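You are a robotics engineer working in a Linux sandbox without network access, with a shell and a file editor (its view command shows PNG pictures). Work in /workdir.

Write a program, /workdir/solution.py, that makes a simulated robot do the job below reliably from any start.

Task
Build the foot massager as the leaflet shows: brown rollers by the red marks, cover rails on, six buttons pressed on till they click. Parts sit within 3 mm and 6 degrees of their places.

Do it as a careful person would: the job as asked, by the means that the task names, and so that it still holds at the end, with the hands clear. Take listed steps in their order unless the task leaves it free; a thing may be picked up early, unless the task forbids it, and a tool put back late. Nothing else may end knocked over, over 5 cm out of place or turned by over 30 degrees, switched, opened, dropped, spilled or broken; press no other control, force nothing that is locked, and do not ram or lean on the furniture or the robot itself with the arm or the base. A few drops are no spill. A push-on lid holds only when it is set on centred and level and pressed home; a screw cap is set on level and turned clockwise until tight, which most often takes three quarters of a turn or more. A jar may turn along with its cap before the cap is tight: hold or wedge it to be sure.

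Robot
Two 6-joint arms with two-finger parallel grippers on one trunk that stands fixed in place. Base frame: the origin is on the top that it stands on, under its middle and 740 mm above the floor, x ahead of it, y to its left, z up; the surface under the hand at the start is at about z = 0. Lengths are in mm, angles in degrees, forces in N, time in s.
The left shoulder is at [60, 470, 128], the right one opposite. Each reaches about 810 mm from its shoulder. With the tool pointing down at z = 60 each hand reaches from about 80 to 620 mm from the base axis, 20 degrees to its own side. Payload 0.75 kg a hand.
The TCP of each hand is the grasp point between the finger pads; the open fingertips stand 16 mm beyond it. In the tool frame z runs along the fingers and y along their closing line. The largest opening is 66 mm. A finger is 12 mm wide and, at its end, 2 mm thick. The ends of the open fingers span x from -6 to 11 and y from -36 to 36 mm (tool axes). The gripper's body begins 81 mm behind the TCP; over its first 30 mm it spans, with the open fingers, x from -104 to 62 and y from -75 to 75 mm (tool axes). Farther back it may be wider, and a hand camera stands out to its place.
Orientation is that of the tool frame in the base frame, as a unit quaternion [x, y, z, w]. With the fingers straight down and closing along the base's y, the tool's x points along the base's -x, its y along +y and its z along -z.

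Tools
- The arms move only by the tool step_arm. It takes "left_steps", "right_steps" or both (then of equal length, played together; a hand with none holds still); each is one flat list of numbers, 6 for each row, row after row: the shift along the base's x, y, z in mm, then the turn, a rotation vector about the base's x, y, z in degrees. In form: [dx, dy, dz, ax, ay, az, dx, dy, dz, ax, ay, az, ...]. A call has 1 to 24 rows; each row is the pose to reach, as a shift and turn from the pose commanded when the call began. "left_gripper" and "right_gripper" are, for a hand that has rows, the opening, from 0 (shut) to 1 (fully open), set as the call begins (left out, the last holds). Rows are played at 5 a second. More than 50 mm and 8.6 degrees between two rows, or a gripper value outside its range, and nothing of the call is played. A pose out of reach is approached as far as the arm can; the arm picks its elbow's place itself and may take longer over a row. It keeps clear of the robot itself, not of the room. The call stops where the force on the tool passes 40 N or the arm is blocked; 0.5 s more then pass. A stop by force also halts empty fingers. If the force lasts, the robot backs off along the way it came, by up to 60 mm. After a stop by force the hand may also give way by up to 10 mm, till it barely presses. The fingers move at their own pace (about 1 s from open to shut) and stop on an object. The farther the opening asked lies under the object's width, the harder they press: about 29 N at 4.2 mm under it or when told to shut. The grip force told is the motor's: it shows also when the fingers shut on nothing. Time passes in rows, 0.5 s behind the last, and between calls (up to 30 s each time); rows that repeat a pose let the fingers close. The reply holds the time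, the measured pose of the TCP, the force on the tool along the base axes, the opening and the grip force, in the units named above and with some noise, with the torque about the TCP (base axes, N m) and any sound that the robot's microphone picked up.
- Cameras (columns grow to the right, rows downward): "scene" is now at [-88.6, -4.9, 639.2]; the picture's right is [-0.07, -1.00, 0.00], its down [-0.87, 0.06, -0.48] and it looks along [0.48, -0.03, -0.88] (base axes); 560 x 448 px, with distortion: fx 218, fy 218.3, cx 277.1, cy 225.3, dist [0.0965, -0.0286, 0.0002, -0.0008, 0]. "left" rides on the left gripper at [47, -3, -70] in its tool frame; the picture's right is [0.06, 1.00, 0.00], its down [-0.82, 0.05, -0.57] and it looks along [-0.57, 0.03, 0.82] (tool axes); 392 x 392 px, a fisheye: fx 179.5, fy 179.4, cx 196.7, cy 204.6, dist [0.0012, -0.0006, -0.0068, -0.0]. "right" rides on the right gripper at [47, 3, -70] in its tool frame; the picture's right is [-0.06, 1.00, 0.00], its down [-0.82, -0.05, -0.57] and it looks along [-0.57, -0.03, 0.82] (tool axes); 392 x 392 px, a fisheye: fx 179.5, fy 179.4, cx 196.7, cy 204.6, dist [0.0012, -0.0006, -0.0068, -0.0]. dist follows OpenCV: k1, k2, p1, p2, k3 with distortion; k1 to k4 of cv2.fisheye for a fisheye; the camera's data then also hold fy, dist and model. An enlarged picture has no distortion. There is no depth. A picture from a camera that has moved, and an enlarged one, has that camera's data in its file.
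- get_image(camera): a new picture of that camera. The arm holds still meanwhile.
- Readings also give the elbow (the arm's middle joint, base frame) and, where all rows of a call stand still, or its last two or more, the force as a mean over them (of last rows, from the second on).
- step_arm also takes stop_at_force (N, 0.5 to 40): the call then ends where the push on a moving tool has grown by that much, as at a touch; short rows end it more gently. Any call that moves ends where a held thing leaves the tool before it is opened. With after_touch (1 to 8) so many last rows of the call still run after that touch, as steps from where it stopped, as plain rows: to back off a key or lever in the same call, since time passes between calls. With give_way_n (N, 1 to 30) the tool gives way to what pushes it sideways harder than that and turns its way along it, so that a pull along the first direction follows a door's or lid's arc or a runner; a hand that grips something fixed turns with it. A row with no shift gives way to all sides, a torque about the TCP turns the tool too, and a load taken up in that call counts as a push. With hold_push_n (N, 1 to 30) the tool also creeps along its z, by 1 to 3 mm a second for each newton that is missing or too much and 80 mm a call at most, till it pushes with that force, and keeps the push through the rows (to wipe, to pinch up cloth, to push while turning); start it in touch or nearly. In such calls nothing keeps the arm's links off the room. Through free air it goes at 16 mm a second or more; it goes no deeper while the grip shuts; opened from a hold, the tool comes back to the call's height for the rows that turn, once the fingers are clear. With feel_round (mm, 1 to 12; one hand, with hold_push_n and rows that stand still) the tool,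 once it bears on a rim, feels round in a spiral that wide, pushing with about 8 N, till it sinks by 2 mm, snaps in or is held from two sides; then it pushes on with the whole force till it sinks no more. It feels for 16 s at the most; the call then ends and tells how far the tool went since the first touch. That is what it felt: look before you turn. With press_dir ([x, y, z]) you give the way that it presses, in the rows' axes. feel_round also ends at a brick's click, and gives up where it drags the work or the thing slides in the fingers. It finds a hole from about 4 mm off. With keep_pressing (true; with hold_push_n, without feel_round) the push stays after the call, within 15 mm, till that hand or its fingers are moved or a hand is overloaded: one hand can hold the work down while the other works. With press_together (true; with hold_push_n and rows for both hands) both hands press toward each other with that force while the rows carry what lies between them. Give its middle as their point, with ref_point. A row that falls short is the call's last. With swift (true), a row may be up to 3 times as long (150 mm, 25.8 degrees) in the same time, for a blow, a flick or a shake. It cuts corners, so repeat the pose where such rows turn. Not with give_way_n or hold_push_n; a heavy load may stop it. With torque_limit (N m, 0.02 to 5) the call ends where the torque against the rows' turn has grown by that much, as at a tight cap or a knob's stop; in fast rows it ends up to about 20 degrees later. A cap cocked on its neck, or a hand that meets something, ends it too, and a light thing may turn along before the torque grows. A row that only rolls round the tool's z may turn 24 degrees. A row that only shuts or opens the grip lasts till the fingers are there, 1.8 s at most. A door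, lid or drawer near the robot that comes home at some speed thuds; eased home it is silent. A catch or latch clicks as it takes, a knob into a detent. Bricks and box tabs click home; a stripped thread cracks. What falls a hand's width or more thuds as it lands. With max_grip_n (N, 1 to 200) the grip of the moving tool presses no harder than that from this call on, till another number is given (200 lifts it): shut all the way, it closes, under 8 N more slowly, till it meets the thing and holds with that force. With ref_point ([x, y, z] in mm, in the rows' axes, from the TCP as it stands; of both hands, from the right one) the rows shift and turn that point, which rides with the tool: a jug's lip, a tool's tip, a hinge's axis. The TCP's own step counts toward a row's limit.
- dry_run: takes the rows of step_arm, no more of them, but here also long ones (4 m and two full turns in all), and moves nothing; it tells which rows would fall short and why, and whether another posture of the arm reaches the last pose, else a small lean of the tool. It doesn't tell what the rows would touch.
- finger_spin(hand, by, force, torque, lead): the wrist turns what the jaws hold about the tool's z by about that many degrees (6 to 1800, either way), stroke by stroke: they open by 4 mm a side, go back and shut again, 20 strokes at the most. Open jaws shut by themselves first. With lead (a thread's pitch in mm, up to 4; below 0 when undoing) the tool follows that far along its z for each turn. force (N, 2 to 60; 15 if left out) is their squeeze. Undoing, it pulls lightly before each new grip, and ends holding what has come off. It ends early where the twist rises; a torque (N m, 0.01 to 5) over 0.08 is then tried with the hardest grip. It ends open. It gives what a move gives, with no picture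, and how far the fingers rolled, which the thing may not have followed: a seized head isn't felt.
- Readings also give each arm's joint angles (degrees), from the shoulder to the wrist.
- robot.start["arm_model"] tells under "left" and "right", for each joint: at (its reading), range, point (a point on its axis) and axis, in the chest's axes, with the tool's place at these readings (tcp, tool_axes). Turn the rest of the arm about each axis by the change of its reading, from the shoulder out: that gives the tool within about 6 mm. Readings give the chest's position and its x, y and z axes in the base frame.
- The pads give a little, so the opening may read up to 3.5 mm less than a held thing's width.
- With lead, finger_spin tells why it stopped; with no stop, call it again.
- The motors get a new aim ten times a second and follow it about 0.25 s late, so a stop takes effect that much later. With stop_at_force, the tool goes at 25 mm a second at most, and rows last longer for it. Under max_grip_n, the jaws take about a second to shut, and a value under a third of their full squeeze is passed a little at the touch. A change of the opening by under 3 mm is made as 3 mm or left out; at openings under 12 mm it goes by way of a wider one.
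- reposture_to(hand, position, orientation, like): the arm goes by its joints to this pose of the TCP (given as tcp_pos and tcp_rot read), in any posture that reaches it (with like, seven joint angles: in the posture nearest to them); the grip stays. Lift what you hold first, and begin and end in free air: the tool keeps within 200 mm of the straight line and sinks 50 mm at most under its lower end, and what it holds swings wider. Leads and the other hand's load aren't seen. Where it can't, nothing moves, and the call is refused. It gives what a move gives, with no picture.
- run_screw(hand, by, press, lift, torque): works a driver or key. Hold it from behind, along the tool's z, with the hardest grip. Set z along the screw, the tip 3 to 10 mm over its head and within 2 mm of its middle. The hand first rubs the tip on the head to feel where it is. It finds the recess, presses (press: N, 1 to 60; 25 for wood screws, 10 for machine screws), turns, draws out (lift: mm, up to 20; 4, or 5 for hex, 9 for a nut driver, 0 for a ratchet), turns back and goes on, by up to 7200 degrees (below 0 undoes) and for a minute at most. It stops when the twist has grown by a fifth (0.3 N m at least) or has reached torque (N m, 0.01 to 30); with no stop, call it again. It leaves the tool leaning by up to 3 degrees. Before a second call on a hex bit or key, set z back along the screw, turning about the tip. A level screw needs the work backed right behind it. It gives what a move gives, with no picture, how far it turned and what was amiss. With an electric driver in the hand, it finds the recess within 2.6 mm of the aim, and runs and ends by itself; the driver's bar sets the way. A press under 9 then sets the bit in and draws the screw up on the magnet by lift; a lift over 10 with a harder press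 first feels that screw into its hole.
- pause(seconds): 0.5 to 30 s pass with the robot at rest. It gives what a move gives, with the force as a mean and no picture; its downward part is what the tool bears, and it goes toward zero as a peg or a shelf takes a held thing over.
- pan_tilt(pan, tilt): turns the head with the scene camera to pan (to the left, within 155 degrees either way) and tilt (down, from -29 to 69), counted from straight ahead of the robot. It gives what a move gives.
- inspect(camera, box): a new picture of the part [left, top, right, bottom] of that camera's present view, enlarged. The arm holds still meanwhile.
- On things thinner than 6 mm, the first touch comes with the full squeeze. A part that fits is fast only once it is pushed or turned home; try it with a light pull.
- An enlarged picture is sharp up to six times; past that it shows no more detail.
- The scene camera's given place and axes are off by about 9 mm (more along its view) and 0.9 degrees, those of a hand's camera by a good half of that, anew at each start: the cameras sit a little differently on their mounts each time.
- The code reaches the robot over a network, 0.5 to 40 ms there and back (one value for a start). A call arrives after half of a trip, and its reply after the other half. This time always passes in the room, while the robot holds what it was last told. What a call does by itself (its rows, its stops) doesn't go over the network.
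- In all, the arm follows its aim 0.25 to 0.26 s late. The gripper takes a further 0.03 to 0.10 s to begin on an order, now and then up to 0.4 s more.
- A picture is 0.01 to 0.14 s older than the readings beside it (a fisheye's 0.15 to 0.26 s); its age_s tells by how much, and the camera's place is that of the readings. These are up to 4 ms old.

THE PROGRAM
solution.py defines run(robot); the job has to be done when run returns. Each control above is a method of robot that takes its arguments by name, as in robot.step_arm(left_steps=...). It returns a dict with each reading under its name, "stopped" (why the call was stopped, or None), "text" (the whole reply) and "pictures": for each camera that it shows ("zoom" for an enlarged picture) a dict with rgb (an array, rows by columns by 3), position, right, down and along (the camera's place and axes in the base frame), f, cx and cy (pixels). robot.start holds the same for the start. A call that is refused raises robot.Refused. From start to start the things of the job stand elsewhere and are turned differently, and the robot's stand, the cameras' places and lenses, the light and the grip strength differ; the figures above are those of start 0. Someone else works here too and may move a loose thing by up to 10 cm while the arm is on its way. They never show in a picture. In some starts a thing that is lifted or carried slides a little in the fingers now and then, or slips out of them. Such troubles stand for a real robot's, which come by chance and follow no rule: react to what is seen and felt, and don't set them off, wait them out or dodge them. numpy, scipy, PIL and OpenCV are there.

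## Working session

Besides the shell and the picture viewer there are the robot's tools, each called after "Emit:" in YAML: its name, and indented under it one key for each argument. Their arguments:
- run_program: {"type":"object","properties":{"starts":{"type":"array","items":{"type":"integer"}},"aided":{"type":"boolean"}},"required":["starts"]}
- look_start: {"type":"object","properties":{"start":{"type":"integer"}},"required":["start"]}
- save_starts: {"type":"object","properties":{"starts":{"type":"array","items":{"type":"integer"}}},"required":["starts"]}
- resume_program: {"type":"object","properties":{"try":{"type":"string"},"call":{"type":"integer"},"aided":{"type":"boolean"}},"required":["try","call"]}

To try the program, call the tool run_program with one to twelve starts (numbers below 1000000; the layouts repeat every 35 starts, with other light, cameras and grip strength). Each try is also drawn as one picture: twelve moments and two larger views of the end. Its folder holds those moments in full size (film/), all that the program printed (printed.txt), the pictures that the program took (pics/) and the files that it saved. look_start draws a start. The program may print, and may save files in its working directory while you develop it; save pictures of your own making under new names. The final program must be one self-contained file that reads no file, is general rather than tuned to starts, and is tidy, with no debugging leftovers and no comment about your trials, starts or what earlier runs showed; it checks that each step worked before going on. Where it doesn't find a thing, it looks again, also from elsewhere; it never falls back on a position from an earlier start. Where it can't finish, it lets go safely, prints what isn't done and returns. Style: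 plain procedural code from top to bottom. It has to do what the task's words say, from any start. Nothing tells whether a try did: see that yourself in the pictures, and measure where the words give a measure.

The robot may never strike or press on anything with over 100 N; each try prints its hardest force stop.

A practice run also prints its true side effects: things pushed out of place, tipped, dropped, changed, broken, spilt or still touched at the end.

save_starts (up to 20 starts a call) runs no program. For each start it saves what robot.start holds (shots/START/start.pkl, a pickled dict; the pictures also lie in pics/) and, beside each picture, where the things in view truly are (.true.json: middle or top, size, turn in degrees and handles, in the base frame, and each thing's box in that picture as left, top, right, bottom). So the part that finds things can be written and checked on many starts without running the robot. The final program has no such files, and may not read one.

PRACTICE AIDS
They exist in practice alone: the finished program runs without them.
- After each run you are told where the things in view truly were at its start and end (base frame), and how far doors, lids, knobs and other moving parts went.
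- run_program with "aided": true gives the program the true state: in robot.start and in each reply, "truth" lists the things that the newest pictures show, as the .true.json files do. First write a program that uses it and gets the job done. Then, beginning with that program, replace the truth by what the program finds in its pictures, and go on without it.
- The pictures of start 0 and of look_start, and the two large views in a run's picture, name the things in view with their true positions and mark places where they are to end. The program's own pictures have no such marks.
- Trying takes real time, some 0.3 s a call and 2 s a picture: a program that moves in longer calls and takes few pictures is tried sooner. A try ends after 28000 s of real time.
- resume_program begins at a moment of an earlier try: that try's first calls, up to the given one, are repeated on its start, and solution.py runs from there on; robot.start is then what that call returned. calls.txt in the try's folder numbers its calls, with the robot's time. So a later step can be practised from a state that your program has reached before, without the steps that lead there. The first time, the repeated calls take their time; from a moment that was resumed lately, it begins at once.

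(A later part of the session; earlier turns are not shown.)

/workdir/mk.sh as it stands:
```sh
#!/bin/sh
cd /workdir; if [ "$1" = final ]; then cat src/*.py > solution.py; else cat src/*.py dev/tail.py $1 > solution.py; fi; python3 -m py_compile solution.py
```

```bash
cd /workdir; cat src/80_job.py
```

```text
# ---------------------------------------------------------------- taking a part

def on_frame(world, part):
    return part["pose"][2, 3] > 25 and distance(world["frame"], part["pose"][:3, 3]) < 50


def recognised(world, part):
    """Whether the edges bear out a loose part. Less is asked where it has the frame's wood behind it."""
    return part["agreement"] > (0.35 if on_frame(world, part) else 0.57)


def hover_over(world, arm, tool, opening=None):
    points, room = load_points(arm, opening)
    return travel(world, arm, hovering(tool, points, room), opening)


def examine(world, part, job):
    """Looks at a loose part from the hand and corrects its pose. Tells whether it is there.

    A button that has fallen on the frame is taken for a ball, whichever way round it lies."""
    arm, views, opening = job["arm"], part.pop("views", []), job["opening"]
    others = [thing for thing in everything(world) if thing is not part]
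    if part["kind"] == "button":
        for tool in viewpoints(world, arm, part["pose"][:3, 3], (-25, -15), (190,))[:1]:
            travel(world, arm, tool, opening)
            views.append(hand_view(world, arm, corners(part, 12)))
    hover_over(world, arm, job["pose"] @ inv(job["grip"]), opening)
    views.append(hand_view(world, arm, corners(part, 12)))
    if on_frame(world, part):
        found = fit_part(views, part, others, np.r_[7, 7, 7, spread_of(part, 7, 5)[3:]])
    elif part["kind"] == "button":
        for mat in mats(world):
            fit = fit_shape(views, mat, [part], [3, 3, 1, 0.1, 0.1, 0.5])
            mat["pose"] = fit["pose"] if fit["share"] > 0.5 and fit["count"] > 20 else mat["pose"]
        found = fit_button(views, part, others)
    else:
        found = fit_part(views, part, others + [fingers(arm)], spread_of(part, 5, 5))
    if not recognised(world, found):
        return False
    part.update(pose=found["pose"], flat=found.get("flat", False))
    return True


def holds(arm):
    """Whether the opening is that of a grip on the part."""
    width = grip_width(arm["held"]["kind"], arm["held"]["pose"])
    return abs(arm["opening"] - width + 1.5) < max(3.5, width / 7)


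def look_at_held(world, arm, fresh=False):
    """Measures how the part sits in the fingers. Tells whether it is there."""
    part, kind, hand = arm["held"], arm["held"]["kind"], [fingers(arm, np.eye(4))]
    if not holds(arm):
        return False
    views = ([hand_view(world, arm)] if kind == "rail" else []) + close_views(world, arm, held_part(arm), 6)
    views = [dict(view, pose=arm["mount"]) for view in views]
    steady = refine(views, part, hand, spread_of(part, 0.7, 0.7), (1.5, 1.0, 0.7))
    steady = with_merit(views, dict(steady, agreement=agreement(views, steady, hand)))
    spread = [3, 3, 3, 0.01, 0.01, 0.01] if kind == "button" else spread_of(part, 4, 6) * [1, 0.2, 1, 1, 1, 0.3]
    free = fit_part(views, part, hand, spread)
    if kind == "button" and not fresh and norm(gap(free["pose"], part["pose"])) < 3.2:
        steady = free = steady if norm(gap(steady["pose"], part["pose"])) > 0.8 else dict(steady, pose=part["pose"])
    found = free if fresh or free["merit"] > steady["merit"] + 0.06 else steady
    if found["merit"] < 0.62 and kind != "button":
        views = [dict(hand_view(world, arm), pose=arm["mount"])] + views[kind == "rail":]
        swung = [pose(about("y", angle), (x, 0, 8)) @ pose(p=-8 * UP) @ part["pose"]
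                 for angle in range(-40, 41, 10) for x in (-8, 8)]
        free = max((fit_part(views, dict(part, pose=T), hand, spread) for T in swung), key=lambda fit: fit["merit"])
        found = free if free["merit"] > found["merit"] + 0.1 else found
    if found["merit"] < (0.4 if found is steady and kind in ROLLERS else 0.5):
        return False
    arm["held"] = {"kind": kind, "pose": found["pose"]}
    return True


def let_go(world, arm):
    """Takes the push off the arm, opens the fingers a little and draws them up and away."""
    robot, width = world["robot"], grip_width(arm["held"]["kind"], arm["held"]["pose"])
    relax(robot, arm)
    set_fingers(robot, arm, max(arm["opening"] + 6.5, width + 5, 13))
    arm["held"] = None
    attain(robot, arm, drawn_back(tool_pose(arm), 30), 6)


def grasp(world, part, job):
    """Lowers the open fingers round the part, shuts them and lifts. Tells whether the hand then holds the part."""
    robot, arm, grip, target = world["robot"], job["arm"], job["grip"], dict(part, pose=job["pose"])
    others = [thing for thing in everything(world) if thing is not part]
    if not hover_over(world, arm, drawn_back(target["pose"] @ inv(grip), 30), job["opening"]):
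        return False
    if not attain(robot, arm, drawn_back(target["pose"] @ inv(grip), 28)):
        return False
    view = hand_view(world, arm, corners(target, 8))
    target = fit_part([view], target, others + [fingers(arm)], spread_of(target, 2, 1.5))
    tool = target["pose"] @ inv(grip)
    if not recognised(world, target):
        return False
    if job["tight"] or job["opening"] < 20:
        settle(robot, arm, np.eye(4), drawn_back(tool, 16), [1, 1, 0.5, 0.5, 0.5, 0.5], 4)
    if not reach(robot, arm, drawn_back(tool, 3), 6):
        return False
    if not settle(robot, arm, grip, target["pose"], [0.8, 0.8, 0.8, 0.5, 0.5, 0.5], 4):
        relax(robot, arm)
    if norm(gap(tool, tool_pose(arm))[:3]) > 7:
        return False
    arm["taken at"] = tool_pose(arm)
    set_fingers(robot, arm, 0)
    arm["held"] = {"kind": part["kind"], "pose": pose(grip[:3, :3], (inv(arm["taken at"]) @ target["pose"])[:3, 3])}
    arm["held"]["pose"][1, 3] = 0
    if holds(arm):
        reach(robot, arm, drawn_back(arm["taken at"], 30), 8)
        if look_at_held(world, arm, fresh=True):
            return True
        if arm["opening"] > 2:
            reach(robot, arm, raised(arm["taken at"], 2), 6)
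    let_go(world, arm)
    return False


def take(world, part, seats):
    """Picks the part up. Gives the job that it was taken for, or None where that failed."""
    job = plan(world, part, seats)
    job = job and examine(world, part, job) and plan(world, part, seats)
    if job and grasp(world, part, job):
        world["loose"] = [thing for thing in world["loose"] if thing is not part]
        return job
    if job:
        job["arm"]["failed"].append(job["pose"] @ inv(job["grip"]))
    return None


# ---------------------------------------------------------------- putting a part down

def lower(robot, arm, goal, step, guided=-np.inf):
    """Lowers the held part to the goal, or till it bears on something. Gives the height that is left.

    Below the height at which its seat guides it, it is no longer steered sideways, so that it doesn't jam."""
    anchor, heights, pushes = arm["held"]["pose"], [], []
    weights = np.array([1, 1, 1, 0.5, 0.5, 0.1 if arm["held"]["kind"] == "button" else 0.7])
    for _ in range(30):
        here = tool_pose(arm) @ anchor
        heights.append(here[2, 3] - goal[2, 3])
        pushes.append(arm["force"][2])
        stalled = len(heights) > 6 and heights[-7] - heights[-1] < 1.5
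        bears = len(heights) > 1 and heights[-2] - heights[-1] < 1 and pushes[-1] > pushes[0] + 7
        if heights[-1] < 0.7 or stalled or bears or not holds(arm):
            break
        aim = goal if heights[-1] > guided else raised(here, -heights[-1])
        if nudge(robot, arm, anchor, raised(aim, max(heights[-1] - step, -0.4)), weights)["stopped"]:
            break
    return held_part(arm)["pose"][2, 3] - goal[2, 3]


def set_down(world, arm, seats):
    """Sets the held part on the table, or else back where it was taken from. Tells whether it lies there."""
    robot = world["robot"]
    if arm["opening"] > 2:
        tool = place_to_set_down(world, arm, seats)
        hover_over(world, arm, arm["taken at"] if tool is None else tool)
        look_at_held(world, arm)
    if arm["opening"] <= 2:
        arm["held"] = None
        return False
    goal = (arm["taken at"] if tool is None else tool) @ arm["held"]["pose"]
    height = 0.5 - underside(dict(arm["held"], pose=goal))
    goal = raised(goal, max(height, 0) if tool is None else height)
    reach(robot, arm, raised(goal, 8) @ inv(arm["held"]["pose"]))
    lies = lower(robot, arm, goal, 3) < 10 and holds(arm)
    world["loose"].append(at_rest(held_part(arm)))
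    let_go(world, arm)
    return lies and tool is not None


def shifted(goal, grip, shift):
    """The goal after a shift along level axes, whose x heads as that of the tool with this grip does."""
    return pose(goal[:3, :3], goal[:3, 3] + about("z", heading((goal @ inv(grip))[:3, 0])) @ shift)


def line_up(world, arm, seats):
    """Brings the held part over one of the seats, so that it doesn't hide the pegs. Gives seat and goal, or None."""
    robot, kind = world["robot"], arm["held"]["kind"]
    aside = ASIDE[kind] + (GATES[kind] + 7) * UP
    for _ in range(4):
        goals, grip = seat_goals(world, seats), arm["held"]["pose"]
        _, k = easiest(arm, grip, goals, WIDTHS[kind] + 5, everything(world), 3)
        if k is None:
            return None
        seat, place = seats[k * len(seats) // len(goals)], inv(world["frame"]["pose"]) @ goals[k]
        if norm(gap(goals[k], held_part(arm)["pose"]) * [1, 1, 0, 1, 1, 1]) > 12:
            if not (hover_over(world, arm, shifted(goals[k], grip, aside) @ inv(grip)) and look_at_held(world, arm)):
                return None
            if norm(gap(arm["held"]["pose"], grip)) > 8:
                continue
            if not look_at_seat(world, arm, seat, 4):
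                survey(world)
                continue
        grip = arm["held"]["pose"]
        attain(robot, arm, shifted(world["frame"]["pose"] @ place, grip, aside) @ inv(grip), 8)
        if not look_at_held(world, arm):
            return None
        if not look_at_seat(world, arm, seat, 2):
            survey(world)
        elif norm(gap(arm["held"]["pose"], grip)) < 8:
            return seat, world["frame"]["pose"] @ place
    return None


def has_entered(world, arm, goal):
    """Whether the held part is so far into its seat, at both ends, that it may be let go."""
    kind, grip = arm["held"]["kind"], arm["held"]["pose"]
    if not look_at_held(world, arm) and (kind == "button" or not holds(arm)):
        return False
    ends = grid((-1, 1), [0], [0]) * {"rail": PEGS[1], "button": 0}.get(kind, BODY_END)
    off = carry(held_part(arm)["pose"], ends) - carry(goal, ends)
    if kind == "button" and (norm(gap(arm["held"]["pose"], grip)) > 2 or norm(off[0, :2]) > 3):
        return False
    return norm(off[:, :2], axis=1).max() < 4.5 and off[:, 2].max() < ENTERED[kind]


def push_home(world, arm, seat):
    """Pushes a part that was just let go down into its seat, with the tips of the shut fingers."""
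    robot, tool, (x0, x1, _, _) = world["robot"], tool_pose(arm), finger_section(0)
    tip = pose(p=[x0 + 1.5 if tool[2, 0] > 0 else x1 - 1.5, 0, FINGERTIP])
    top = pose(tool[:3, :3], raised(seated(world, seat)["pose"], RESTING[seat["kind"]])[:3, 3])
    set_fingers(robot, arm, 0)
    attain(robot, arm, raised(top, 20) @ inv(tip), 6)
    settle(robot, arm, tip, raised(top, 12), AIMS["button"])
    bear_down(robot, arm, 20 if seat["kind"] == "button" else 8, 20)
    attain(robot, arm, raised(tool_pose(arm), 30), 6)
    set_fingers(robot, arm, 40)


def shows_in_place(world, seat, views, others=()):
    """Whether the views show the part of this seat in its place."""
    part, rest = seated(world, seat), [seated(world, other) for other in all_seats(world, True) if other is not seat]
    found = fit_part(views, part, [world["frame"], *rest, *others], spread_of(part, 2, 2) * [0.3, 1, 1, 1, 1, 1])
    off, sight = gap(found["pose"], part["pose"]), unit(part["pose"][:3, 3] - views[0]["pose"][:3, 3])
    return found["merit"] > RECOGNISED[seat["kind"]] and norm(np.cross(off[:3], sight)) < 3.5 and norm(off[3:]) < 5


def sits(world, arm, seat):
    """Looks from the hand whether the seat's part is in its place."""
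    views = close_views(world, arm, seated(world, seat), 12) + [hand_view(world, arm)] * (seat["kind"] == "rail")
    return shows_in_place(world, seat, views, [fingers(arm)])


def proves_empty(world, seat):
    """Goes to look at a seat from a hand. Tells whether that shows that its part is not in place."""
    for _ in range(2):
        arm = visit(world, seated(world, seat)["pose"][:3, 3])
        if arm and look_at_frame(world, arm, seat, 4):
            return not sits(world, arm, seat)
        survey(world)
    return False


def fit_on(world, arm, seats):
    """Puts the held part in one of the seats. Tells whether it sits there; if not, the hand may still hold it."""
    robot, kind = world["robot"], arm["held"]["kind"]
    for attempt, miss in enumerate(MISSES[:4] if kind == "button" else MISSES):
        aim = line_up(world, arm, seats)
        if aim is None:
            return False
        (seat, goal), grip = aim, arm["held"]["pose"]
        target = shifted(goal, grip, miss)
        if kind not in ROLLERS:
            attain(robot, arm, raised(target, GATES[kind] + 5) @ inv(grip), 6)
        settle(robot, arm, grip, raised(target, GATES[kind]), AIMS[kind])
        if norm(gap(target, held_part(arm)["pose"])[:2]) > 3:
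            attain(robot, arm, raised(tool_pose(arm), 12), 5)
            continue
        arm["clicked"] = False
        left = lower(robot, arm, target, 2.5 if kind == "button" else 4, GUIDED[kind])
        if kind == "button" and not arm["clicked"] and holds(arm) and left < 4:
            bear_down(robot, arm, 16, 10)
        elif kind == "button" and not arm["clicked"] and holds(arm) and attempt == 3:
            bear_down(robot, arm, 16, 2, feel_round=3)
        left = held_part(arm)["pose"][2, 3] - goal[2, 3]
        if arm["clicked"] or has_entered(world, arm, goal):
            let_go(world, arm)
            if kind == "button" and not arm["clicked"] or kind == "rail" and left > 3 and not sits(world, arm, seat):
                push_home(world, arm, seat)
            seat["filled"] = arm["clicked"] or sits(world, arm, seat) or not proves_empty(world, seat)
            return seat["filled"]
        if not holds(arm):
            return False
        attain(robot, arm, raised(tool_pose(arm), GATES[kind] + 8 - left), 5)
        if kind == "button" and left < 5:
            break
    arm["failed"].append(goal @ inv(arm["held"]["pose"]))
    return False


# ---------------------------------------------------------------- the job

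def troubles(world, part):
    """How often taking a part has failed at this place."""
    return sum(norm(place - part["pose"][:3, 3]) < 15 for place in world["troubles"])


def advance(world, seats):
    """Brings one part into one of the seats, or nearer to that. Tells whether all went as it should."""
    parts = [part for part in world["loose"] if part["kind"] == seats[0]["kind"]]
    jobs = [(plan(world, part, seats), part) for part in parts]
    jobs = [(job["cost"] + 4 * troubles(world, part) - 20 * part.get("sought", 0), part) for job, part in jobs if job]
    if not jobs:
        world["troubles"] += [part["pose"][:3, 3] for part in parts]
        return False
    part = min(jobs, key=lambda pair: pair[0])[1]
    job = take(world, part, seats)
    if job is None:
        world["troubles"].append(part["pose"][:3, 3])
        return False
    arm = job["arm"]
    squarely = part["kind"] != "button" or abs(arm["opening"] - 19.5) < 1.1
    if job["direct"] and squarely and fit_on(world, arm, seats):
        return True
    return arm["held"] is not None and set_down(world, arm, seats)


def missing(world, kind):
    """Whether fewer loose parts of this kind are known than are still needed."""
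    known = sum(part["kind"] == kind and troubles(world, part) < 3 for part in world["loose"])
    return known < sum(seat["kind"] == kind for seat in all_seats(world, False))


def lying_on_frame(world, kind):
    """The loose part of this kind that the head sees on the frame or leaning on it; as a list."""
    frame, things, view = world["frame"], assembly(world), scene_view(world, corners(world["frame"], 30))
    eye, alikes = view["pose"][:3, 3], [part for part in things[1:] if LOOKS[part["kind"]] == LOOKS[kind]]
    mask = top_view([view], 16, world["leaflet"])[LOOKS[kind]] * np.where(in_sight(eye, alikes), 1, 0.5)
    seeds = likely_rests(kind, things, covered(frame["pose"], (160, 140)), mask, eye)
    seeds += [raised(seated(world, seat)["pose"], height) for seat in all_seats(world, False)
              if seat["kind"] == kind == "rail" for height in (2, 12)]
    seeds = [{"kind": kind, "pose": T} for T in seeds]
    fits = [fit_part([view], seed, things, spread_of(seed, 4, 4) * [2.5, 1, 1, 1, 1, 1]) for seed in seeds]
    found = []
    for fit in fits:
        merit = fit["merit"] + filling(kind, fit["pose"][None] @ pose(UPRIGHT[kind].T), mask, eye)[0]
        merit -= 0.08 * troubles(world, fit)
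        sunk = distance(frame, fit["pose"][:3, 3]) < RESTING[kind] / 2
        if merit > CONVINCING[kind] and is_new(fit, alikes) and not sunk:
            found.append(dict(fit, views=[view], merit=merit))
    return sorted(found, key=lambda fit: -fit["merit"])[:1]


def lying_on_table(world, middle):
    """The loose parts that a hand's camera sees on the table round this point."""
    arm = visit(world, middle)
    if arm is None:
        return []
    view = hand_view(world, arm)
    free = covered(pose(p=middle), (200,)) & ~covered(world["frame"]["pose"], (130, 112))
    free &= in_sight(view["pose"][:3, 3], assembly(world))
    for part in world["loose"]:
        free &= ~covered(part["pose"], FOOTPRINTS[part["kind"]])
    return find_loose([view], top_view([view], 16, world["leaflet"]), free, mats(world))


def search(world, kind):
    """Looks for missing parts: on the frame, and then from the hands round it and over the rest of the table."""
    near = carry(world["frame"]["pose"], grid((-150, 150), (-130, 130), [0]))
    for middle in [None, *near, *grid((140, 500), (-330, 330), [0])]:
        if not missing(world, kind):
            break
        for part in lying_on_frame(world, kind) if middle is None else lying_on_table(world, middle):
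            if part["kind"] == kind and is_new(part, world["loose"]):
                world["loose"].append(dict(part, sought=True))


def fill(world, step):
    """Fills the seats of one step. Tells whether that was done."""
    failures = 0
    for _ in range(10 + 8 * len(step)):
        seats = [seat for seat in step if not seat["filled"]]
        if not seats or failures > 10 + 2 * len(step):
            break
        if not advance(world, seats):
            failures += 1
            survey(world)
            search(world, step[0]["kind"])
    return all(seat["filled"] for seat in step)


def review(world):
    """Checks every part on the frame from the head, and from a hand where that leaves a doubt."""
    survey(world)
    view, doubtful = scene_view(world, corners(world["frame"], 10)), []
    for seat in all_seats(world, True):
        doubtful += [] if shows_in_place(world, seat, [view]) else [seat]
    for seat in doubtful:
        seat["filled"] = False
        seat["filled"] = not proves_empty(world, seat)


def build(world):
    """Puts on the rollers, the rails and the buttons, and checks each layer before the next one covers it."""
    for layer in (world["steps"][:-2], world["steps"][-2:-1], world["steps"][-1:]):
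        for _ in range(3):
            if not all(fill(world, step) for step in layer):
                return
            review(world)
            if all(seat["filled"] for step in layer for seat in step):
                break
        else:
            return


def do_job(world):
    """Finds the frame, with the head turned elsewhere if need be, calibrates the arms by it and builds."""
    for arm in world["arms"]:
        find_mount(arm)
    for pan, tilt in HEAD_POSES:
        world["robot"].pan_tilt(pan=pan, tilt=tilt)
        if survey(world) and calibrate(world):
            build(world)
            return
    print("The frame could not be found and measured.")


def clear_away(world):
    """Sets down what a hand still holds, and takes both hands away from the work."""
    for arm in world["arms"]:
        if arm["held"]:
            set_down(world, arm, next(step for step in world["steps"] if step[0]["kind"] == arm["held"]["kind"]))
        park(world, arm)


def run(robot):
    world = make_world(robot)
    for stage in (do_job, clear_away):
        try:
            stage(world)
        except (robot.Refused, ValueError, cv2.error) as trouble:
            print("The work was cut short:", trouble)
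    left = [NAMES[seat["kind"]] for seat in all_seats(world, False)]
    print("Not done; these parts are not in their places: " + ", ".join(left) if left else "The massager is built.")
```

```bash
cd /workdir; for r in runs/039_*; do echo == $r; grep -n "set_down\|examine.*button\|examine" $r/printed.txt | grep -i "button\|set_down" | cut -c1-170 | tail -14; done | head -150
```

```text
== runs/039_start165
143:[283 461s]  set_down -> True (149.2 0.5 15.7|-16 90)
175:[351 577s]  set_down -> True (170.1 -40.2 15.7|-120 90)
207:[418 688s]  set_down -> True (170.1 -40.1 15.7|-120 90)
304:[615 937s]  set_down -> True (110.1 20.5 6.0|135 90)
== runs/039_start168
361:[696 998s]  set_down -> True (470.7 -379.6 10.5|120 90)
441:[861 1260s]  set_down -> True (89.3 219.5 9.0|0 0)
== runs/039_start169
== runs/039_start170
59:[111 203s]  set_down -> True (170.8 39.2 15.7|120 90)
301:[544 804s]  set_down -> True (149.9 39.7 6.0|60 90)
481:[897 1308s]  set_down -> True (171.2 40.7 9.0|0 0)
== runs/039_start173
433:[837 1199s]  set_down -> True (109.6 39.0 9.0|0 0)
== runs/039_start174
59:[117 209s]  set_down -> True (130.5 -19.7 15.7|105 90)
429:[872 1258s]  set_down -> True (150.4 0.3 9.0|0 0)
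464:[956 1401s]  set_down -> True (90.2 121.1 9.0|0 0)
== runs/039_start197
442:[837 1248s]  set_down -> True (109.8 -60.8 9.0|0 0)
== runs/039_start199
339:[632 875s]  set_down -> True (430.2 -399.3 10.5|-91 90)
384:[733 1043s]  set_down -> True (150.4 200.6 9.0|0 0)
487:[958 1398s]  set_down -> True (130.0 139.9 9.0|0 0)
== runs/039_start206
334:[620 862s]  set_down -> True (110.5 -140.5 10.5|-180 90)
369:[694 984s]  set_down -> True (110.3 99.0 9.0|0 0)
381:[722 1039s]  set_down -> True (171.4 -159.9 10.5|164 90)
439:[847 1240s]  set_down -> True (109.0 219.7 9.0|0 0)
474:[924 1375s]  set_down -> True (70.2 -60.6 9.0|0 0)
```

```bash
cd /workdir; ./mk.sh final; awk 'length>120' solution.py | wc -l; grep -n "print(\|open(\|import \|truth" solution.py; wc solution.py
```

```text
0
10:import itertools
12:import cv2
13:import numpy as np
14:from numpy.linalg import inv, norm
15:from scipy.optimize import least_squares
16:from scipy.spatial.transform import Rotation
736:def footprint(half, yaw, offsets):
747:        core = footprint(half, yaw, offsets)
748:        rim = footprint(np.add(half, 13), yaw, offsets) & ~footprint(np.add(half, 4), yaw, offsets)
760:    return footprint(half, heading(T[:3, 0]), CELLS[..., :2] - T[:2, 3])
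1862:    print("The frame could not be found and measured.")
1879:            print("The work was cut short:", trouble)
1881:    print("Not done; these parts are not in their places: " + ", ".join(left) if left else "The massager is built.")
 1881 12792 96466 solution.py
```

Emit:
run_program:
  starts: [1000,1003,1006,1009,1012,1015,1018,1021,1024,1027,1030,1033]

```text
start 1000: the program ran to its end; ended at 1298 s after 903 calls; force stops 0; side effects: none; picture: runs/040_start1000/film.png
truly, at the start (base frame, mm): roller frame middle [314.0, 43.0, 29.0], turned -89.0 degrees; smooth foot roller middle [362.0, 283.0, 23.0], turned -79.0 degrees; ribbed foot roller middle [232.0, 257.0, 23.0], turned -79.0 degrees; knobbed foot roller middle [426.0, 296.0, 23.0], turned -79.0 degrees; ribbed foot roller middle [297.0, 270.0, 23.0], turned -79.0 degrees; smooth foot roller middle [321.0, -200.0, 23.0], turned -90.0 degrees; ribbed foot roller middle [453.0, -200.0, 23.0], turned -90.0 degrees; knobbed foot roller middle [124.0, -133.0, 16.0], turned 42.0 degrees; ribbed foot roller middle [387.0, -164.0, 23.0], turned -79.0 degrees; cover rail middle [313.0, 356.0, 14.0], turned -79.0 degrees; cover rail middle [303.0, 406.0, 14.0], turned -79.0 degrees; cover rail middle [355.0, -281.0, 14.0], turned -90.0 degrees; wooden button middle [72.0, -337.0, 9.0], turned -83.0 degrees; wooden button middle [268.0, -335.0, 17.0], turned 148.0 degrees; wooden button middle [330.0, -333.0, 17.0], turned -90.0 degrees; wooden button middle [380.0, -333.0, 17.0], turned -90.0 degrees
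truly, at the end (base frame, mm): roller frame middle [314.0, 43.0, 29.0], turned -89.0 degrees; smooth foot roller middle [244.0, 98.0, 31.0], turned -89.0 degrees; ribbed foot roller middle [382.0, 100.0, 31.0], turned -89.0 degrees; knobbed foot roller middle [337.0, 99.0, 31.0], turned -89.0 degrees; ribbed foot roller middle [291.0, 98.0, 31.0], turned -89.0 degrees; smooth foot roller middle [245.0, -14.0, 31.0], turned -89.0 degrees; ribbed foot roller middle [383.0, -11.0, 31.0], turned -89.0 degrees; knobbed foot roller middle [338.0, -11.0, 31.0], turned 91.0 degrees; ribbed foot roller middle [292.0, -13.0, 31.0], turned 91.0 degrees; cover rail middle [312.0, 155.0, 42.0], turned -89.0 degrees; cover rail middle [314.0, 44.0, 42.0], turned -89.0 degrees; cover rail middle [315.0, -68.0, 42.0], turned -89.0 degrees; wooden button middle [405.0, 156.0, 57.0], turned 23.0 degrees; wooden button middle [409.0, -66.0, 57.0], turned 25.0 degrees; wooden button middle [221.0, 42.0, 57.0], turned 180.0 degrees; wooden button middle [223.0, -69.0, 57.0], turned -113.0 degrees
The massager is built.

start 1003: the program ran to its end; ended at 1697 s after 1080 calls; force stops 0; side effects: none; picture: runs/040_start1003/film.png
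truly, at the start (base frame, mm): roller frame middle [366.0, 42.0, 29.0], turned -6.0 degrees; smooth foot roller middle [378.0, 274.0, 23.0], turned -79.0 degrees; ribbed foot roller middle [249.0, 248.0, 23.0], turned -79.0 degrees; knobbed foot roller middle [443.0, 287.0, 23.0], turned -79.0 degrees; ribbed foot roller middle [314.0, 261.0, 23.0], turned -79.0 degrees; smooth foot roller middle [323.0, -200.0, 23.0], turned -90.0 degrees; ribbed foot roller middle [497.0, -204.0, 24.0], turned 88.0 degrees; knobbed foot roller middle [219.0, -187.0, 24.0], turned -4.0 degrees; ribbed foot roller middle [389.0, -200.0, 23.0], turned -90.0 degrees; cover rail middle [329.0, 347.0, 14.0], turned -79.0 degrees; cover rail middle [319.0, 397.0, 14.0], turned -79.0 degrees; cover rail middle [355.0, -281.0, 14.0], turned -90.0 degrees; wooden button middle [159.0, -378.0, 9.0], turned 3.0 degrees; wooden button middle [280.0, -333.0, 17.0], turned -90.0 degrees; wooden button middle [331.0, -388.0, 9.0], turned -40.0 degrees; wooden button middle [380.0, -333.0, 17.0], turned -90.0 degrees
truly, at the end (base frame, mm): roller frame middle [366.0, 43.0, 29.0], turned -6.0 degrees; smooth foot roller middle [413.0, -31.0, 31.0], turned 174.0 degrees; ribbed foot roller middle [418.0, 15.0, 31.0], turned 174.0 degrees; knobbed foot roller middle [313.0, 73.0, 31.0], turned 173.0 degrees; ribbed foot roller middle [309.0, 26.0, 31.0], turned -6.0 degrees; smooth foot roller middle [304.0, -19.0, 31.0], turned 174.0 degrees; ribbed foot roller middle [429.0, 106.0, 31.0], turned -7.0 degrees; knobbed foot roller middle [424.0, 61.0, 31.0], turned 174.0 degrees; ribbed foot roller middle [319.0, 118.0, 31.0], turned 174.0 degrees; cover rail middle [256.0, 55.0, 42.0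], turned 174.0 degrees; cover rail middle [366.0, 44.0, 42.0], turned 174.0 degrees; cover rail middle [476.0, 31.0, 42.0], turned -6.0 degrees; wooden button middle [266.0, 148.0, 57.0], turned -176.0 degrees; wooden button middle [356.0, -49.0, 57.0], turned 72.0 degrees; wooden button middle [487.0, 124.0, 57.0], turned -114.0 degrees; wooden button middle [245.0, -37.0, 57.0], turned 64.0 degrees
The massager is built.

start 1006: the program ran to its end; ended at 1602 s after 1073 calls; force stops 0; side effects: none; picture: runs/040_start1006/film.png
truly, at the start (base frame, mm): roller frame middle [238.0, 25.0, 29.0], turned -105.0 degrees; smooth foot roller middle [389.0, 260.0, 23.0], turned -90.0 degrees; ribbed foot roller middle [225.0, 274.0, 23.0], turned -3.0 degrees; knobbed foot roller middle [629.0, 341.0, 16.0], turned 98.0 degrees; ribbed foot roller middle [323.0, 260.0, 23.0], turned -90.0 degrees; smooth foot roller middle [323.0, -200.0, 23.0], turned -90.0 degrees; ribbed foot roller middle [455.0, -200.0, 23.0], turned -90.0 degrees; knobbed foot roller middle [257.0, -200.0, 23.0], turned -90.0 degrees; ribbed foot roller middle [389.0, -200.0, 23.0], turned -90.0 degrees; cover rail middle [355.0, 341.0, 14.0], turned -90.0 degrees; cover rail middle [355.0, 392.0, 14.0], turned -90.0 degrees; cover rail middle [355.0, -281.0, 14.0], turned -90.0 degrees; wooden button middle [158.0, -363.0, 9.0], turned -54.0 degrees; wooden button middle [250.0, -326.0, 17.0], turned 139.0 degrees; wooden button middle [322.0, -326.0, 17.0], turned 49.0 degrees; wooden button middle [373.0, -380.0, 9.0], turned 46.0 degrees
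truly, at the end (base frame, mm): roller frame middle [238.0, 25.0, 29.0], turned -105.0 degrees; smooth foot roller middle [187.0, 96.0, 31.0], turned -105.0 degrees; ribbed foot roller middle [319.0, 60.0, 31.0], turned -105.0 degrees; knobbed foot roller middle [275.0, 72.0, 31.0], turned -105.0 degrees; ribbed foot roller middle [230.0, 85.0, 31.0], turned -105.0 degrees; smooth foot roller middle [158.0, -10.0, 31.0], turned -105.0 degrees; ribbed foot roller middle [290.0, -47.0, 31.0], turned 75.0 degrees; knobbed foot roller middle [246.0, -34.0, 31.0], turned -105.0 degrees; ribbed foot roller middle [202.0, -22.0, 31.0], turned -105.0 degrees; cover rail middle [267.0, 132.0, 42.0], turned -105.0 degrees; cover rail middle [238.0, 25.0, 42.0], turned -105.0 degrees; cover rail middle [209.0, -82.0, 42.0], turned -105.0 degrees; wooden button middle [120.0, -58.0, 57.0], turned -86.0 degrees; wooden button middle [149.0, 49.0, 57.0], turned 45.0 degrees; wooden button middle [328.0, 1.0, 57.0], turned -49.0 degrees; wooden button middle [177.0, 156.0, 57.0], turned -150.0 degrees
The massager is built.

start 1009: the program ran to its end; ended at 1253 s after 880 calls; force stops 0; side effects: none; picture: runs/040_start1009/film.png
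truly, at the start (base frame, mm): roller frame middle [248.0, 10.0, 29.0], turned -167.0 degrees; smooth foot roller middle [382.0, 269.0, 23.0], turned -76.0 degrees; ribbed foot roller middle [254.0, 237.0, 23.0], turned -76.0 degrees; knobbed foot roller middle [446.0, 284.0, 23.0], turned -76.0 degrees; ribbed foot roller middle [318.0, 253.0, 23.0], turned -76.0 degrees; smooth foot roller middle [323.0, -200.0, 23.0], turned -90.0 degrees; ribbed foot roller middle [455.0, -200.0, 23.0], turned -90.0 degrees; knobbed foot roller middle [160.0, -195.0, 16.0], turned -86.0 degrees; ribbed foot roller middle [389.0, -200.0, 23.0], turned -90.0 degrees; cover rail middle [330.0, 339.0, 14.0], turned -76.0 degrees; cover rail middle [318.0, 389.0, 14.0], turned -76.0 degrees; cover rail middle [355.0, -281.0, 14.0], turned -90.0 degrees; wooden button middle [159.0, -370.0, 9.0], turned 64.0 degrees; wooden button middle [242.0, -383.0, 9.0], turned -138.0 degrees; wooden button middle [341.0, -347.0, 17.0], turned -146.0 degrees; wooden button middle [380.0, -333.0, 17.0], turned -90.0 degrees
truly, at the end (base frame, mm): roller frame middle [248.0, 10.0, 29.0], turned -167.0 degrees; smooth foot roller middle [179.0, 64.0, 31.0], turned -167.0 degrees; ribbed foot roller middle [297.0, 44.0, 31.0], turned -167.0 degrees; knobbed foot roller middle [307.0, 0.0, 31.0], turned -167.0 degrees; ribbed foot roller middle [189.0, 20.0, 31.0], turned -167.0 degrees; smooth foot roller middle [287.0, 90.0, 31.0], turned 13.0 degrees; ribbed foot roller middle [318.0, -44.0, 31.0], turned 13.0 degrees; knobbed foot roller middle [200.0, -24.0, 31.0], turned -167.0 degrees; ribbed foot roller middle [209.0, -69.0, 31.0], turned -167.0 degrees; cover rail middle [248.0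, 10.0, 42.0], turned -167.0 degrees; cover rail middle [356.0, 35.0, 42.0], turned -167.0 degrees; cover rail middle [140.0, -16.0, 42.0], turned 13.0 degrees; wooden button middle [335.0, 126.0, 57.0], turned -117.0 degrees; wooden button middle [377.0, -55.0, 57.0], turned 28.0 degrees; wooden button middle [161.0, -106.0, 57.0], turned -47.0 degrees; wooden button middle [269.0, -81.0, 57.0], turned 10.0 degrees
The massager is built.

start 1012: the program ran to its end; ended at 1418 s after 942 calls; force stops 0; side effects: none; picture: runs/040_start1012/film.png
truly, at the start (base frame, mm): roller frame middle [365.0, 34.0, 29.0], turned -83.0 degrees; smooth foot roller middle [389.0, 260.0, 23.0], turned -90.0 degrees; ribbed foot roller middle [257.0, 260.0, 23.0], turned -90.0 degrees; knobbed foot roller middle [455.0, 260.0, 23.0], turned -90.0 degrees; ribbed foot roller middle [323.0, 260.0, 23.0], turned -90.0 degrees; smooth foot roller middle [321.0, -200.0, 23.0], turned -90.0 degrees; ribbed foot roller middle [516.0, -202.0, 15.0], turned 93.0 degrees; knobbed foot roller middle [233.0, -145.0, 23.0], turned -8.0 degrees; ribbed foot roller middle [387.0, -200.0, 23.0], turned -90.0 degrees; cover rail middle [355.0, 341.0, 14.0], turned -90.0 degrees; cover rail middle [286.0, 405.0, 14.0], turned 97.0 degrees; cover rail middle [355.0, -281.0, 14.0], turned -90.0 degrees; wooden button middle [179.0, -331.0, 9.0], turned -72.0 degrees; wooden button middle [280.0, -333.0, 17.0], turned -90.0 degrees; wooden button middle [330.0, -333.0, 17.0], turned -90.0 degrees; wooden button middle [368.0, -362.0, 12.0], turned 97.0 degrees
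truly, at the end (base frame, mm): roller frame middle [365.0, 34.0, 29.0], turned -83.0 degrees; smooth foot roller middle [290.0, 81.0, 31.0], turned -83.0 degrees; ribbed foot roller middle [427.0, 98.0, 31.0], turned -83.0 degrees; knobbed foot roller middle [381.0, 91.0, 31.0], turned 97.0 degrees; ribbed foot roller middle [336.0, 87.0, 31.0], turned -83.0 degrees; smooth foot roller middle [304.0, -29.0, 31.0], turned -83.0 degrees; ribbed foot roller middle [441.0, -12.0, 31.0], turned 97.0 degrees; knobbed foot roller middle [395.0, -19.0, 31.0], turned -83.0 degrees; ribbed foot roller middle [349.0, -24.0, 31.0], turned 97.0 degrees; cover rail middle [352.0, 145.0, 42.0], turned -83.0 degrees; cover rail middle [365.0, 34.0, 42.0], turned 97.0 degrees; cover rail middle [379.0, -76.0, 42.0], turned -83.0 degrees; wooden button middle [444.0, 156.0, 57.0], turned -56.0 degrees; wooden button middle [273.0, 23.0, 57.0], turned -161.0 degrees; wooden button middle [287.0, -87.0, 57.0], turned -175.0 degrees; wooden button middle [259.0, 133.0, 57.0], turned -79.0 degrees
The massager is built.

start 1015: the program ran to its end; ended at 1374 s after 969 calls; force stops 0; side effects: none; picture: runs/040_start1015/film.png
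truly, at the start (base frame, mm): roller frame middle [329.0, 29.0, 29.0], turned -70.0 degrees; smooth foot roller middle [335.0, 267.0, 23.0], turned -89.0 degrees; ribbed foot roller middle [174.0, 251.0, 23.0], turned -140.0 degrees; knobbed foot roller middle [401.0, 269.0, 23.0], turned -89.0 degrees; ribbed foot roller middle [269.0, 266.0, 23.0], turned -89.0 degrees; smooth foot roller middle [273.0, -200.0, 23.0], turned -90.0 degrees; ribbed foot roller middle [423.0, -211.0, 23.0], turned -179.0 degrees; knobbed foot roller middle [103.0, -248.0, 16.0], turned 50.0 degrees; ribbed foot roller middle [339.0, -200.0, 23.0], turned -90.0 degrees; cover rail middle [299.0, 348.0, 14.0], turned -89.0 degrees; cover rail middle [298.0, 399.0, 14.0], turned -89.0 degrees; cover rail middle [305.0, -281.0, 14.0], turned -90.0 degrees; wooden button middle [53.0, -329.0, 9.0], turned 169.0 degrees; wooden button middle [230.0, -333.0, 17.0], turned -90.0 degrees; wooden button middle [280.0, -333.0, 17.0], turned -90.0 degrees; wooden button middle [330.0, -333.0, 17.0], turned -90.0 degrees
truly, at the end (base frame, mm): roller frame middle [329.0, 29.0, 29.0], turned -70.0 degrees; smooth foot roller middle [246.0, 58.0, 31.0], turned -70.0 degrees; ribbed foot roller middle [374.0, 105.0, 31.0], turned -70.0 degrees; knobbed foot roller middle [331.0, 89.0, 31.0], turned -70.0 degrees; ribbed foot roller middle [289.0, 74.0, 31.0], turned -70.0 degrees; smooth foot roller middle [284.0, -46.0, 31.0], turned -70.0 degrees; ribbed foot roller middle [327.0, -30.0, 31.0], turned 110.0 degrees; knobbed foot roller middle [370.0, -15.0, 31.0], turned -70.0 degrees; ribbed foot roller middle [413.0, 0.0, 31.0], turned 110.0 degrees; cover rail middle [290.0, 134.0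, 42.0], turned -70.0 degrees; cover rail middle [329.0, 29.0, 42.0], turned -69.0 degrees; cover rail middle [367.0, -75.0, 42.0], turned -70.0 degrees; wooden button middle [416.0, 61.0, 57.0], turned -70.0 degrees; wooden button middle [203.0, 101.0, 57.0], turned 91.0 degrees; wooden button middle [455.0, -43.0, 57.0], turned 74.0 degrees; wooden button middle [242.0, -3.0, 57.0], turned 88.0 degrees
The massager is built.

start 1018: the program ran to its end; ended at 1450 s after 998 calls; force stops 0; side effects: none; picture: runs/040_start1018/film.png
truly, at the start (base frame, mm): roller frame middle [308.0, 8.0, 29.0], turned -90.0 degrees; smooth foot roller middle [363.0, 259.0, 23.0], turned -94.0 degrees; ribbed foot roller middle [231.0, 269.0, 23.0], turned -94.0 degrees; knobbed foot roller middle [429.0, 254.0, 23.0], turned -94.0 degrees; ribbed foot roller middle [297.0, 264.0, 23.0], turned -94.0 degrees; smooth foot roller middle [323.0, -200.0, 23.0], turned -90.0 degrees; ribbed foot roller middle [455.0, -200.0, 23.0], turned -90.0 degrees; knobbed foot roller middle [182.0, -185.0, 20.0], turned -4.0 degrees; ribbed foot roller middle [389.0, -200.0, 23.0], turned -90.0 degrees; cover rail middle [335.0, 342.0, 14.0], turned -94.0 degrees; cover rail middle [339.0, 393.0, 14.0], turned -94.0 degrees; cover rail middle [355.0, -281.0, 14.0], turned -90.0 degrees; wooden button middle [171.0, -370.0, 9.0], turned -9.0 degrees; wooden button middle [280.0, -333.0, 17.0], turned -90.0 degrees; wooden button middle [319.0, -334.0, 17.0], turned 163.0 degrees; wooden button middle [380.0, -333.0, 17.0], turned -90.0 degrees
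truly, at the end (base frame, mm): roller frame middle [308.0, 8.0, 29.0], turned -90.0 degrees; smooth foot roller middle [240.0, 65.0, 31.0], turned -90.0 degrees; ribbed foot roller middle [378.0, 64.0, 31.0], turned -91.0 degrees; knobbed foot roller middle [331.0, 64.0, 31.0], turned 89.0 degrees; ribbed foot roller middle [286.0, 64.0, 31.0], turned -90.0 degrees; smooth foot roller middle [239.0, -46.0, 31.0], turned -90.0 degrees; ribbed foot roller middle [376.0, -48.0, 31.0], turned 90.0 degrees; knobbed foot roller middle [331.0, -47.0, 31.0], turned 89.0 degrees; ribbed foot roller middle [285.0, -46.0, 31.0], turned -90.0 degrees; cover rail middle [308.0, 119.0, 42.0], turned -90.0 degrees; cover rail middle [308.0, 9.0, 42.0], turned -90.0 degrees; cover rail middle [307.0, -103.0, 42.0], turned -90.0 degrees; wooden button middle [402.0, 119.0, 57.0], turned -13.0 degrees; wooden button middle [215.0, 9.0, 57.0], turned 94.0 degrees; wooden button middle [214.0, -102.0, 57.0], turned -123.0 degrees; wooden button middle [400.0, -103.0, 57.0], turned 45.0 degrees
The massager is built.

start 1021: the program ran to its end; ended at 1293 s after 901 calls; force stops 0; side effects: none; picture: runs/040_start1021/film.png
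truly, at the start (base frame, mm): roller frame middle [222.0, 36.0, 29.0], turned 5.0 degrees; smooth foot roller middle [362.0, 261.0, 23.0], turned -104.0 degrees; ribbed foot roller middle [234.0, 292.0, 23.0], turned -104.0 degrees; knobbed foot roller middle [426.0, 245.0, 23.0], turned -104.0 degrees; ribbed foot roller middle [298.0, 276.0, 23.0], turned -104.0 degrees; smooth foot roller middle [333.0, -209.0, 23.0], turned -93.0 degrees; ribbed foot roller middle [465.0, -217.0, 23.0], turned -94.0 degrees; knobbed foot roller middle [135.0, -249.0, 16.0], turned 111.0 degrees; ribbed foot roller middle [400.0, -201.0, 23.0], turned -95.0 degrees; cover rail middle [348.0, 347.0, 14.0], turned -104.0 degrees; cover rail middle [360.0, 397.0, 14.0], turned -104.0 degrees; cover rail middle [362.0, -292.0, 14.0], turned -94.0 degrees; wooden button middle [181.0, -370.0, 9.0], turned -112.0 degrees; wooden button middle [235.0, -327.0, 17.0], turned -83.0 degrees; wooden button middle [334.0, -342.0, 17.0], turned -94.0 degrees; wooden button middle [386.0, -357.0, 17.0], turned -125.0 degrees
truly, at the end (base frame, mm): roller frame middle [222.0, 36.0, 29.0], turned 5.0 degrees; smooth foot roller middle [283.0, -27.0, 31.0], turned 5.0 degrees; ribbed foot roller middle [279.0, 18.0, 31.0], turned -175.0 degrees; knobbed foot roller middle [166.0, 54.0, 31.0], turned -175.0 degrees; ribbed foot roller middle [170.0, 8.0, 31.0], turned 5.0 degrees; smooth foot roller middle [174.0, -37.0, 31.0], turned 5.0 degrees; ribbed foot roller middle [271.0, 110.0, 31.0], turned 5.0 degrees; knobbed foot roller middle [276.0, 65.0, 31.0], turned -175.0 degrees; ribbed foot roller middle [160.0, 99.0, 31.0], turned -175.0 degrees; cover rail middle [112.0, 26.0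, 42.0], turned -175.0 degrees; cover rail middle [333.0, 46.0, 42.0], turned -175.0 degrees; cover rail middle [222.0, 36.0, 42.0], turned 5.0 degrees; wooden button middle [214.0, 129.0, 57.0], turned 131.0 degrees; wooden button middle [120.0, -66.0, 57.0], turned -87.0 degrees; wooden button middle [341.0, -46.0, 57.0], turned 167.0 degrees; wooden button middle [231.0, -56.0, 57.0], turned -151.0 degrees
The massager is built.

start 1024: the program ran to its end; ended at 1393 s after 919 calls; force stops 0; side effects: none; picture: runs/040_start1024/film.png
truly, at the start (base frame, mm): roller frame middle [353.0, 35.0, 29.0], turned 0.0 degrees; smooth foot roller middle [393.0, 260.0, 23.0], turned -89.0 degrees; ribbed foot roller middle [261.0, 258.0, 23.0], turned -89.0 degrees; knobbed foot roller middle [459.0, 261.0, 23.0], turned -89.0 degrees; ribbed foot roller middle [327.0, 259.0, 23.0], turned -89.0 degrees; smooth foot roller middle [323.0, -200.0, 23.0], turned -90.0 degrees; ribbed foot roller middle [491.0, -148.0, 23.0], turned 118.0 degrees; knobbed foot roller middle [152.0, -160.0, 16.0], turned -66.0 degrees; ribbed foot roller middle [389.0, -200.0, 23.0], turned -90.0 degrees; cover rail middle [358.0, 341.0, 14.0], turned -89.0 degrees; cover rail middle [357.0, 392.0, 14.0], turned -89.0 degrees; cover rail middle [355.0, -281.0, 14.0], turned -90.0 degrees; wooden button middle [173.0, -354.0, 9.0], turned 33.0 degrees; wooden button middle [259.0, -333.0, 17.0], turned -140.0 degrees; wooden button middle [330.0, -333.0, 17.0], turned -90.0 degrees; wooden button middle [380.0, -333.0, 17.0], turned -90.0 degrees
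truly, at the end (base frame, mm): roller frame middle [353.0, 35.0, 29.0], turned 0.0 degrees; smooth foot roller middle [407.0, -34.0, 31.0], turned 180.0 degrees; ribbed foot roller middle [408.0, 12.0, 31.0], turned 180.0 degrees; knobbed foot roller middle [298.0, 58.0, 31.0], turned 0.0 degrees; ribbed foot roller middle [298.0, 13.0, 31.0], turned 0.0 degrees; smooth foot roller middle [297.0, -34.0, 31.0], turned 0.0 degrees; ribbed foot roller middle [409.0, 103.0, 31.0], turned 0.0 degrees; knobbed foot roller middle [409.0, 58.0, 31.0], turned 0.0 degrees; ribbed foot roller middle [298.0, 103.0, 31.0], turned 180.0 degrees; cover rail middle [242.0, 35.0, 42.0], turned 180.0 degrees; cover rail middle [353.0, 35.0, 42.0], turned 180.0 degrees; cover rail middle [464.0, 35.0, 42.0], turned 0.0 degrees; wooden button middle [354.0, 128.0, 57.0], turned -117.0 degrees; wooden button middle [353.0, -58.0, 57.0], turned 3.0 degrees; wooden button middle [242.0, -58.0, 57.0], turned 15.0 degrees; wooden button middle [464.0, -59.0, 57.0], turned 54.0 degrees
The massager is built.

start 1027: the program ran to its end; ended at 1334 s after 899 calls; force stops 0; side effects: none; picture: runs/040_start1027/film.png
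truly, at the start (base frame, mm): roller frame middle [228.0, 7.0, 29.0], turned 0.0 degrees; smooth foot roller middle [368.0, 268.0, 23.0], turned -96.0 degrees; ribbed foot roller middle [237.0, 281.0, 23.0], turned -96.0 degrees; knobbed foot roller middle [502.0, 168.0, 15.0], turned -108.0 degrees; ribbed foot roller middle [303.0, 275.0, 23.0], turned -96.0 degrees; smooth foot roller middle [323.0, -200.0, 23.0], turned -90.0 degrees; ribbed foot roller middle [513.0, -128.0, 15.0], turned 92.0 degrees; knobbed foot roller middle [175.0, -146.0, 19.0], turned 176.0 degrees; ribbed foot roller middle [389.0, -200.0, 23.0], turned -90.0 degrees; cover rail middle [343.0, 352.0, 14.0], turned -96.0 degrees; cover rail middle [349.0, 402.0, 14.0], turned -96.0 degrees; cover rail middle [355.0, -281.0, 14.0], turned -90.0 degrees; wooden button middle [159.0, -361.0, 9.0], turned 47.0 degrees; wooden button middle [280.0, -333.0, 17.0], turned -90.0 degrees; wooden button middle [343.0, -325.0, 17.0], turned 128.0 degrees; wooden button middle [380.0, -333.0, 17.0], turned -90.0 degrees
truly, at the end (base frame, mm): roller frame middle [228.0, 7.0, 29.0], turned 0.0 degrees; smooth foot roller middle [284.0, -61.0, 31.0], turned 180.0 degrees; ribbed foot roller middle [174.0, 77.0, 31.0], turned 0.0 degrees; knobbed foot roller middle [284.0, 30.0, 31.0], turned 0.0 degrees; ribbed foot roller middle [283.0, -16.0, 31.0], turned -180.0 degrees; smooth foot roller middle [172.0, -62.0, 31.0], turned 0.0 degrees; ribbed foot roller middle [284.0, 77.0, 31.0], turned 0.0 degrees; knobbed foot roller middle [172.0, 30.0, 31.0], turned 0.0 degrees; ribbed foot roller middle [172.0, -16.0, 31.0], turned 0.0 degrees; cover rail middle [117.0, 7.0, 42.0], turned 180.0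 degrees; cover rail middle [339.0, 7.0, 42.0], turned 180.0 degrees; cover rail middle [228.0, 7.0, 42.0], turned 0.0 degrees; wooden button middle [117.0, 100.0, 57.0], turned -59.0 degrees; wooden button middle [117.0, -86.0, 57.0], turned -95.0 degrees; wooden button middle [228.0, -86.0, 57.0], turned 111.0 degrees; wooden button middle [339.0, -86.0, 57.0], turned 172.0 degrees
The massager is built.

start 1030: the program ran to its end; ended at 1465 s after 983 calls; force stops 0; side effects: none; picture: runs/040_start1030/film.png
truly, at the start (base frame, mm): roller frame middle [321.0, 31.0, 29.0], turned -98.0 degrees; smooth foot roller middle [421.0, 244.0, 23.0], turned -79.0 degrees; ribbed foot roller middle [255.0, 260.0, 23.0], turned -90.0 degrees; knobbed foot roller middle [508.0, 222.0, 21.0], turned 87.0 degrees; ribbed foot roller middle [321.0, 260.0, 23.0], turned -90.0 degrees; smooth foot roller middle [323.0, -200.0, 23.0], turned -90.0 degrees; ribbed foot roller middle [455.0, -200.0, 23.0], turned -90.0 degrees; knobbed foot roller middle [214.0, -188.0, 24.0], turned 87.0 degrees; ribbed foot roller middle [389.0, -200.0, 23.0], turned -90.0 degrees; cover rail middle [355.0, 341.0, 14.0], turned -90.0 degrees; cover rail middle [333.0, 394.0, 14.0], turned 86.0 degrees; cover rail middle [355.0, -281.0, 14.0], turned -90.0 degrees; wooden button middle [107.0, -336.0, 9.0], turned -154.0 degrees; wooden button middle [280.0, -333.0, 17.0], turned -90.0 degrees; wooden button middle [330.0, -333.0, 17.0], turned -90.0 degrees; wooden button middle [380.0, -333.0, 17.0], turned -90.0 degrees
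truly, at the end (base frame, mm): roller frame middle [320.0, 32.0, 29.0], turned -99.0 degrees; smooth foot roller middle [261.0, 98.0, 31.0], turned -99.0 degrees; ribbed foot roller middle [397.0, 76.0, 31.0], turned -99.0 degrees; knobbed foot roller middle [352.0, 83.0, 31.0], turned -99.0 degrees; ribbed foot roller middle [306.0, 90.0, 31.0], turned -99.0 degrees; smooth foot roller middle [244.0, -13.0, 31.0], turned -99.0 degrees; ribbed foot roller middle [381.0, -34.0, 31.0], turned -99.0 degrees; knobbed foot roller middle [334.0, -27.0, 31.0], turned 82.0 degrees; ribbed foot roller middle [290.0, -20.0, 31.0], turned -98.0 degrees; cover rail middle [337.0, 141.0, 42.0], turned -98.0 degrees; cover rail middle [320.0, 31.0, 42.0], turned 81.0 degrees; cover rail middle [304.0, -79.0, 42.0], turned -99.0 degrees; wooden button middle [245.0, 155.0, 57.0], turned 6.0 degrees; wooden button middle [396.0, -92.0, 57.0], turned 53.0 degrees; wooden button middle [212.0, -64.0, 57.0], turned 9.0 degrees; wooden button middle [228.0, 46.0, 57.0], turned 83.0 degrees
The massager is built.

start 1033: the program ran to its end; ended at 1396 s after 936 calls; force stops 0; side effects: none; picture: runs/040_start1033/film.png
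truly, at the start (base frame, mm): roller frame middle [253.0, 42.0, 29.0], turned 154.0 degrees; smooth foot roller middle [373.0, 274.0, 23.0], turned -90.0 degrees; ribbed foot roller middle [241.0, 274.0, 23.0], turned -90.0 degrees; knobbed foot roller middle [439.0, 274.0, 23.0], turned -90.0 degrees; ribbed foot roller middle [307.0, 274.0, 23.0], turned -90.0 degrees; smooth foot roller middle [323.0, -200.0, 23.0], turned -90.0 degrees; ribbed foot roller middle [455.0, -200.0, 23.0], turned -90.0 degrees; knobbed foot roller middle [99.0, -219.0, 16.0], turned -78.0 degrees; ribbed foot roller middle [389.0, -200.0, 23.0], turned -90.0 degrees; cover rail middle [339.0, 355.0, 14.0], turned -90.0 degrees; cover rail middle [338.0, 406.0, 14.0], turned -90.0 degrees; cover rail middle [355.0, -281.0, 14.0], turned -90.0 degrees; wooden button middle [144.0, -332.0, 9.0], turned 42.0 degrees; wooden button middle [193.0, -381.0, 9.0], turned 19.0 degrees; wooden button middle [330.0, -333.0, 17.0], turned -90.0 degrees; wooden button middle [380.0, -333.0, 17.0], turned -90.0 degrees
truly, at the end (base frame, mm): roller frame middle [226.0, 56.0, 29.0], turned 154.0 degrees; smooth foot roller middle [205.0, 142.0, 31.0], turned -26.0 degrees; ribbed foot roller middle [286.0, 53.0, 31.0], turned -26.0 degrees; knobbed foot roller middle [166.0, 59.0, 31.0], turned 154.0 degrees; ribbed foot roller middle [186.0, 101.0, 31.0], turned -25.0 degrees; smooth foot roller middle [305.0, 94.0, 31.0], turned 154.0 degrees; ribbed foot roller middle [146.0, 18.0, 31.0], turned -26.0 degrees; knobbed foot roller middle [265.0, 11.0, 31.0], turned 155.0 degrees; ribbed foot roller middle [246.0, -31.0, 31.0], turned 155.0 degrees; cover rail middle [226.0, 56.0, 42.0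], turned 155.0 degrees; cover rail middle [125.0, 103.0, 42.0], turned 155.0 degrees; cover rail middle [326.0, 8.0, 42.0], turned -25.0 degrees; wooden button middle [366.0, 92.0, 57.0], turned -119.0 degrees; wooden button middle [266.0, 140.0, 57.0], turned -103.0 degrees; wooden button middle [186.0, -28.0, 57.0], turned -176.0 degrees; wooden button middle [286.0, -76.0, 57.0], turned 65.0 degrees
The massager is built.
```

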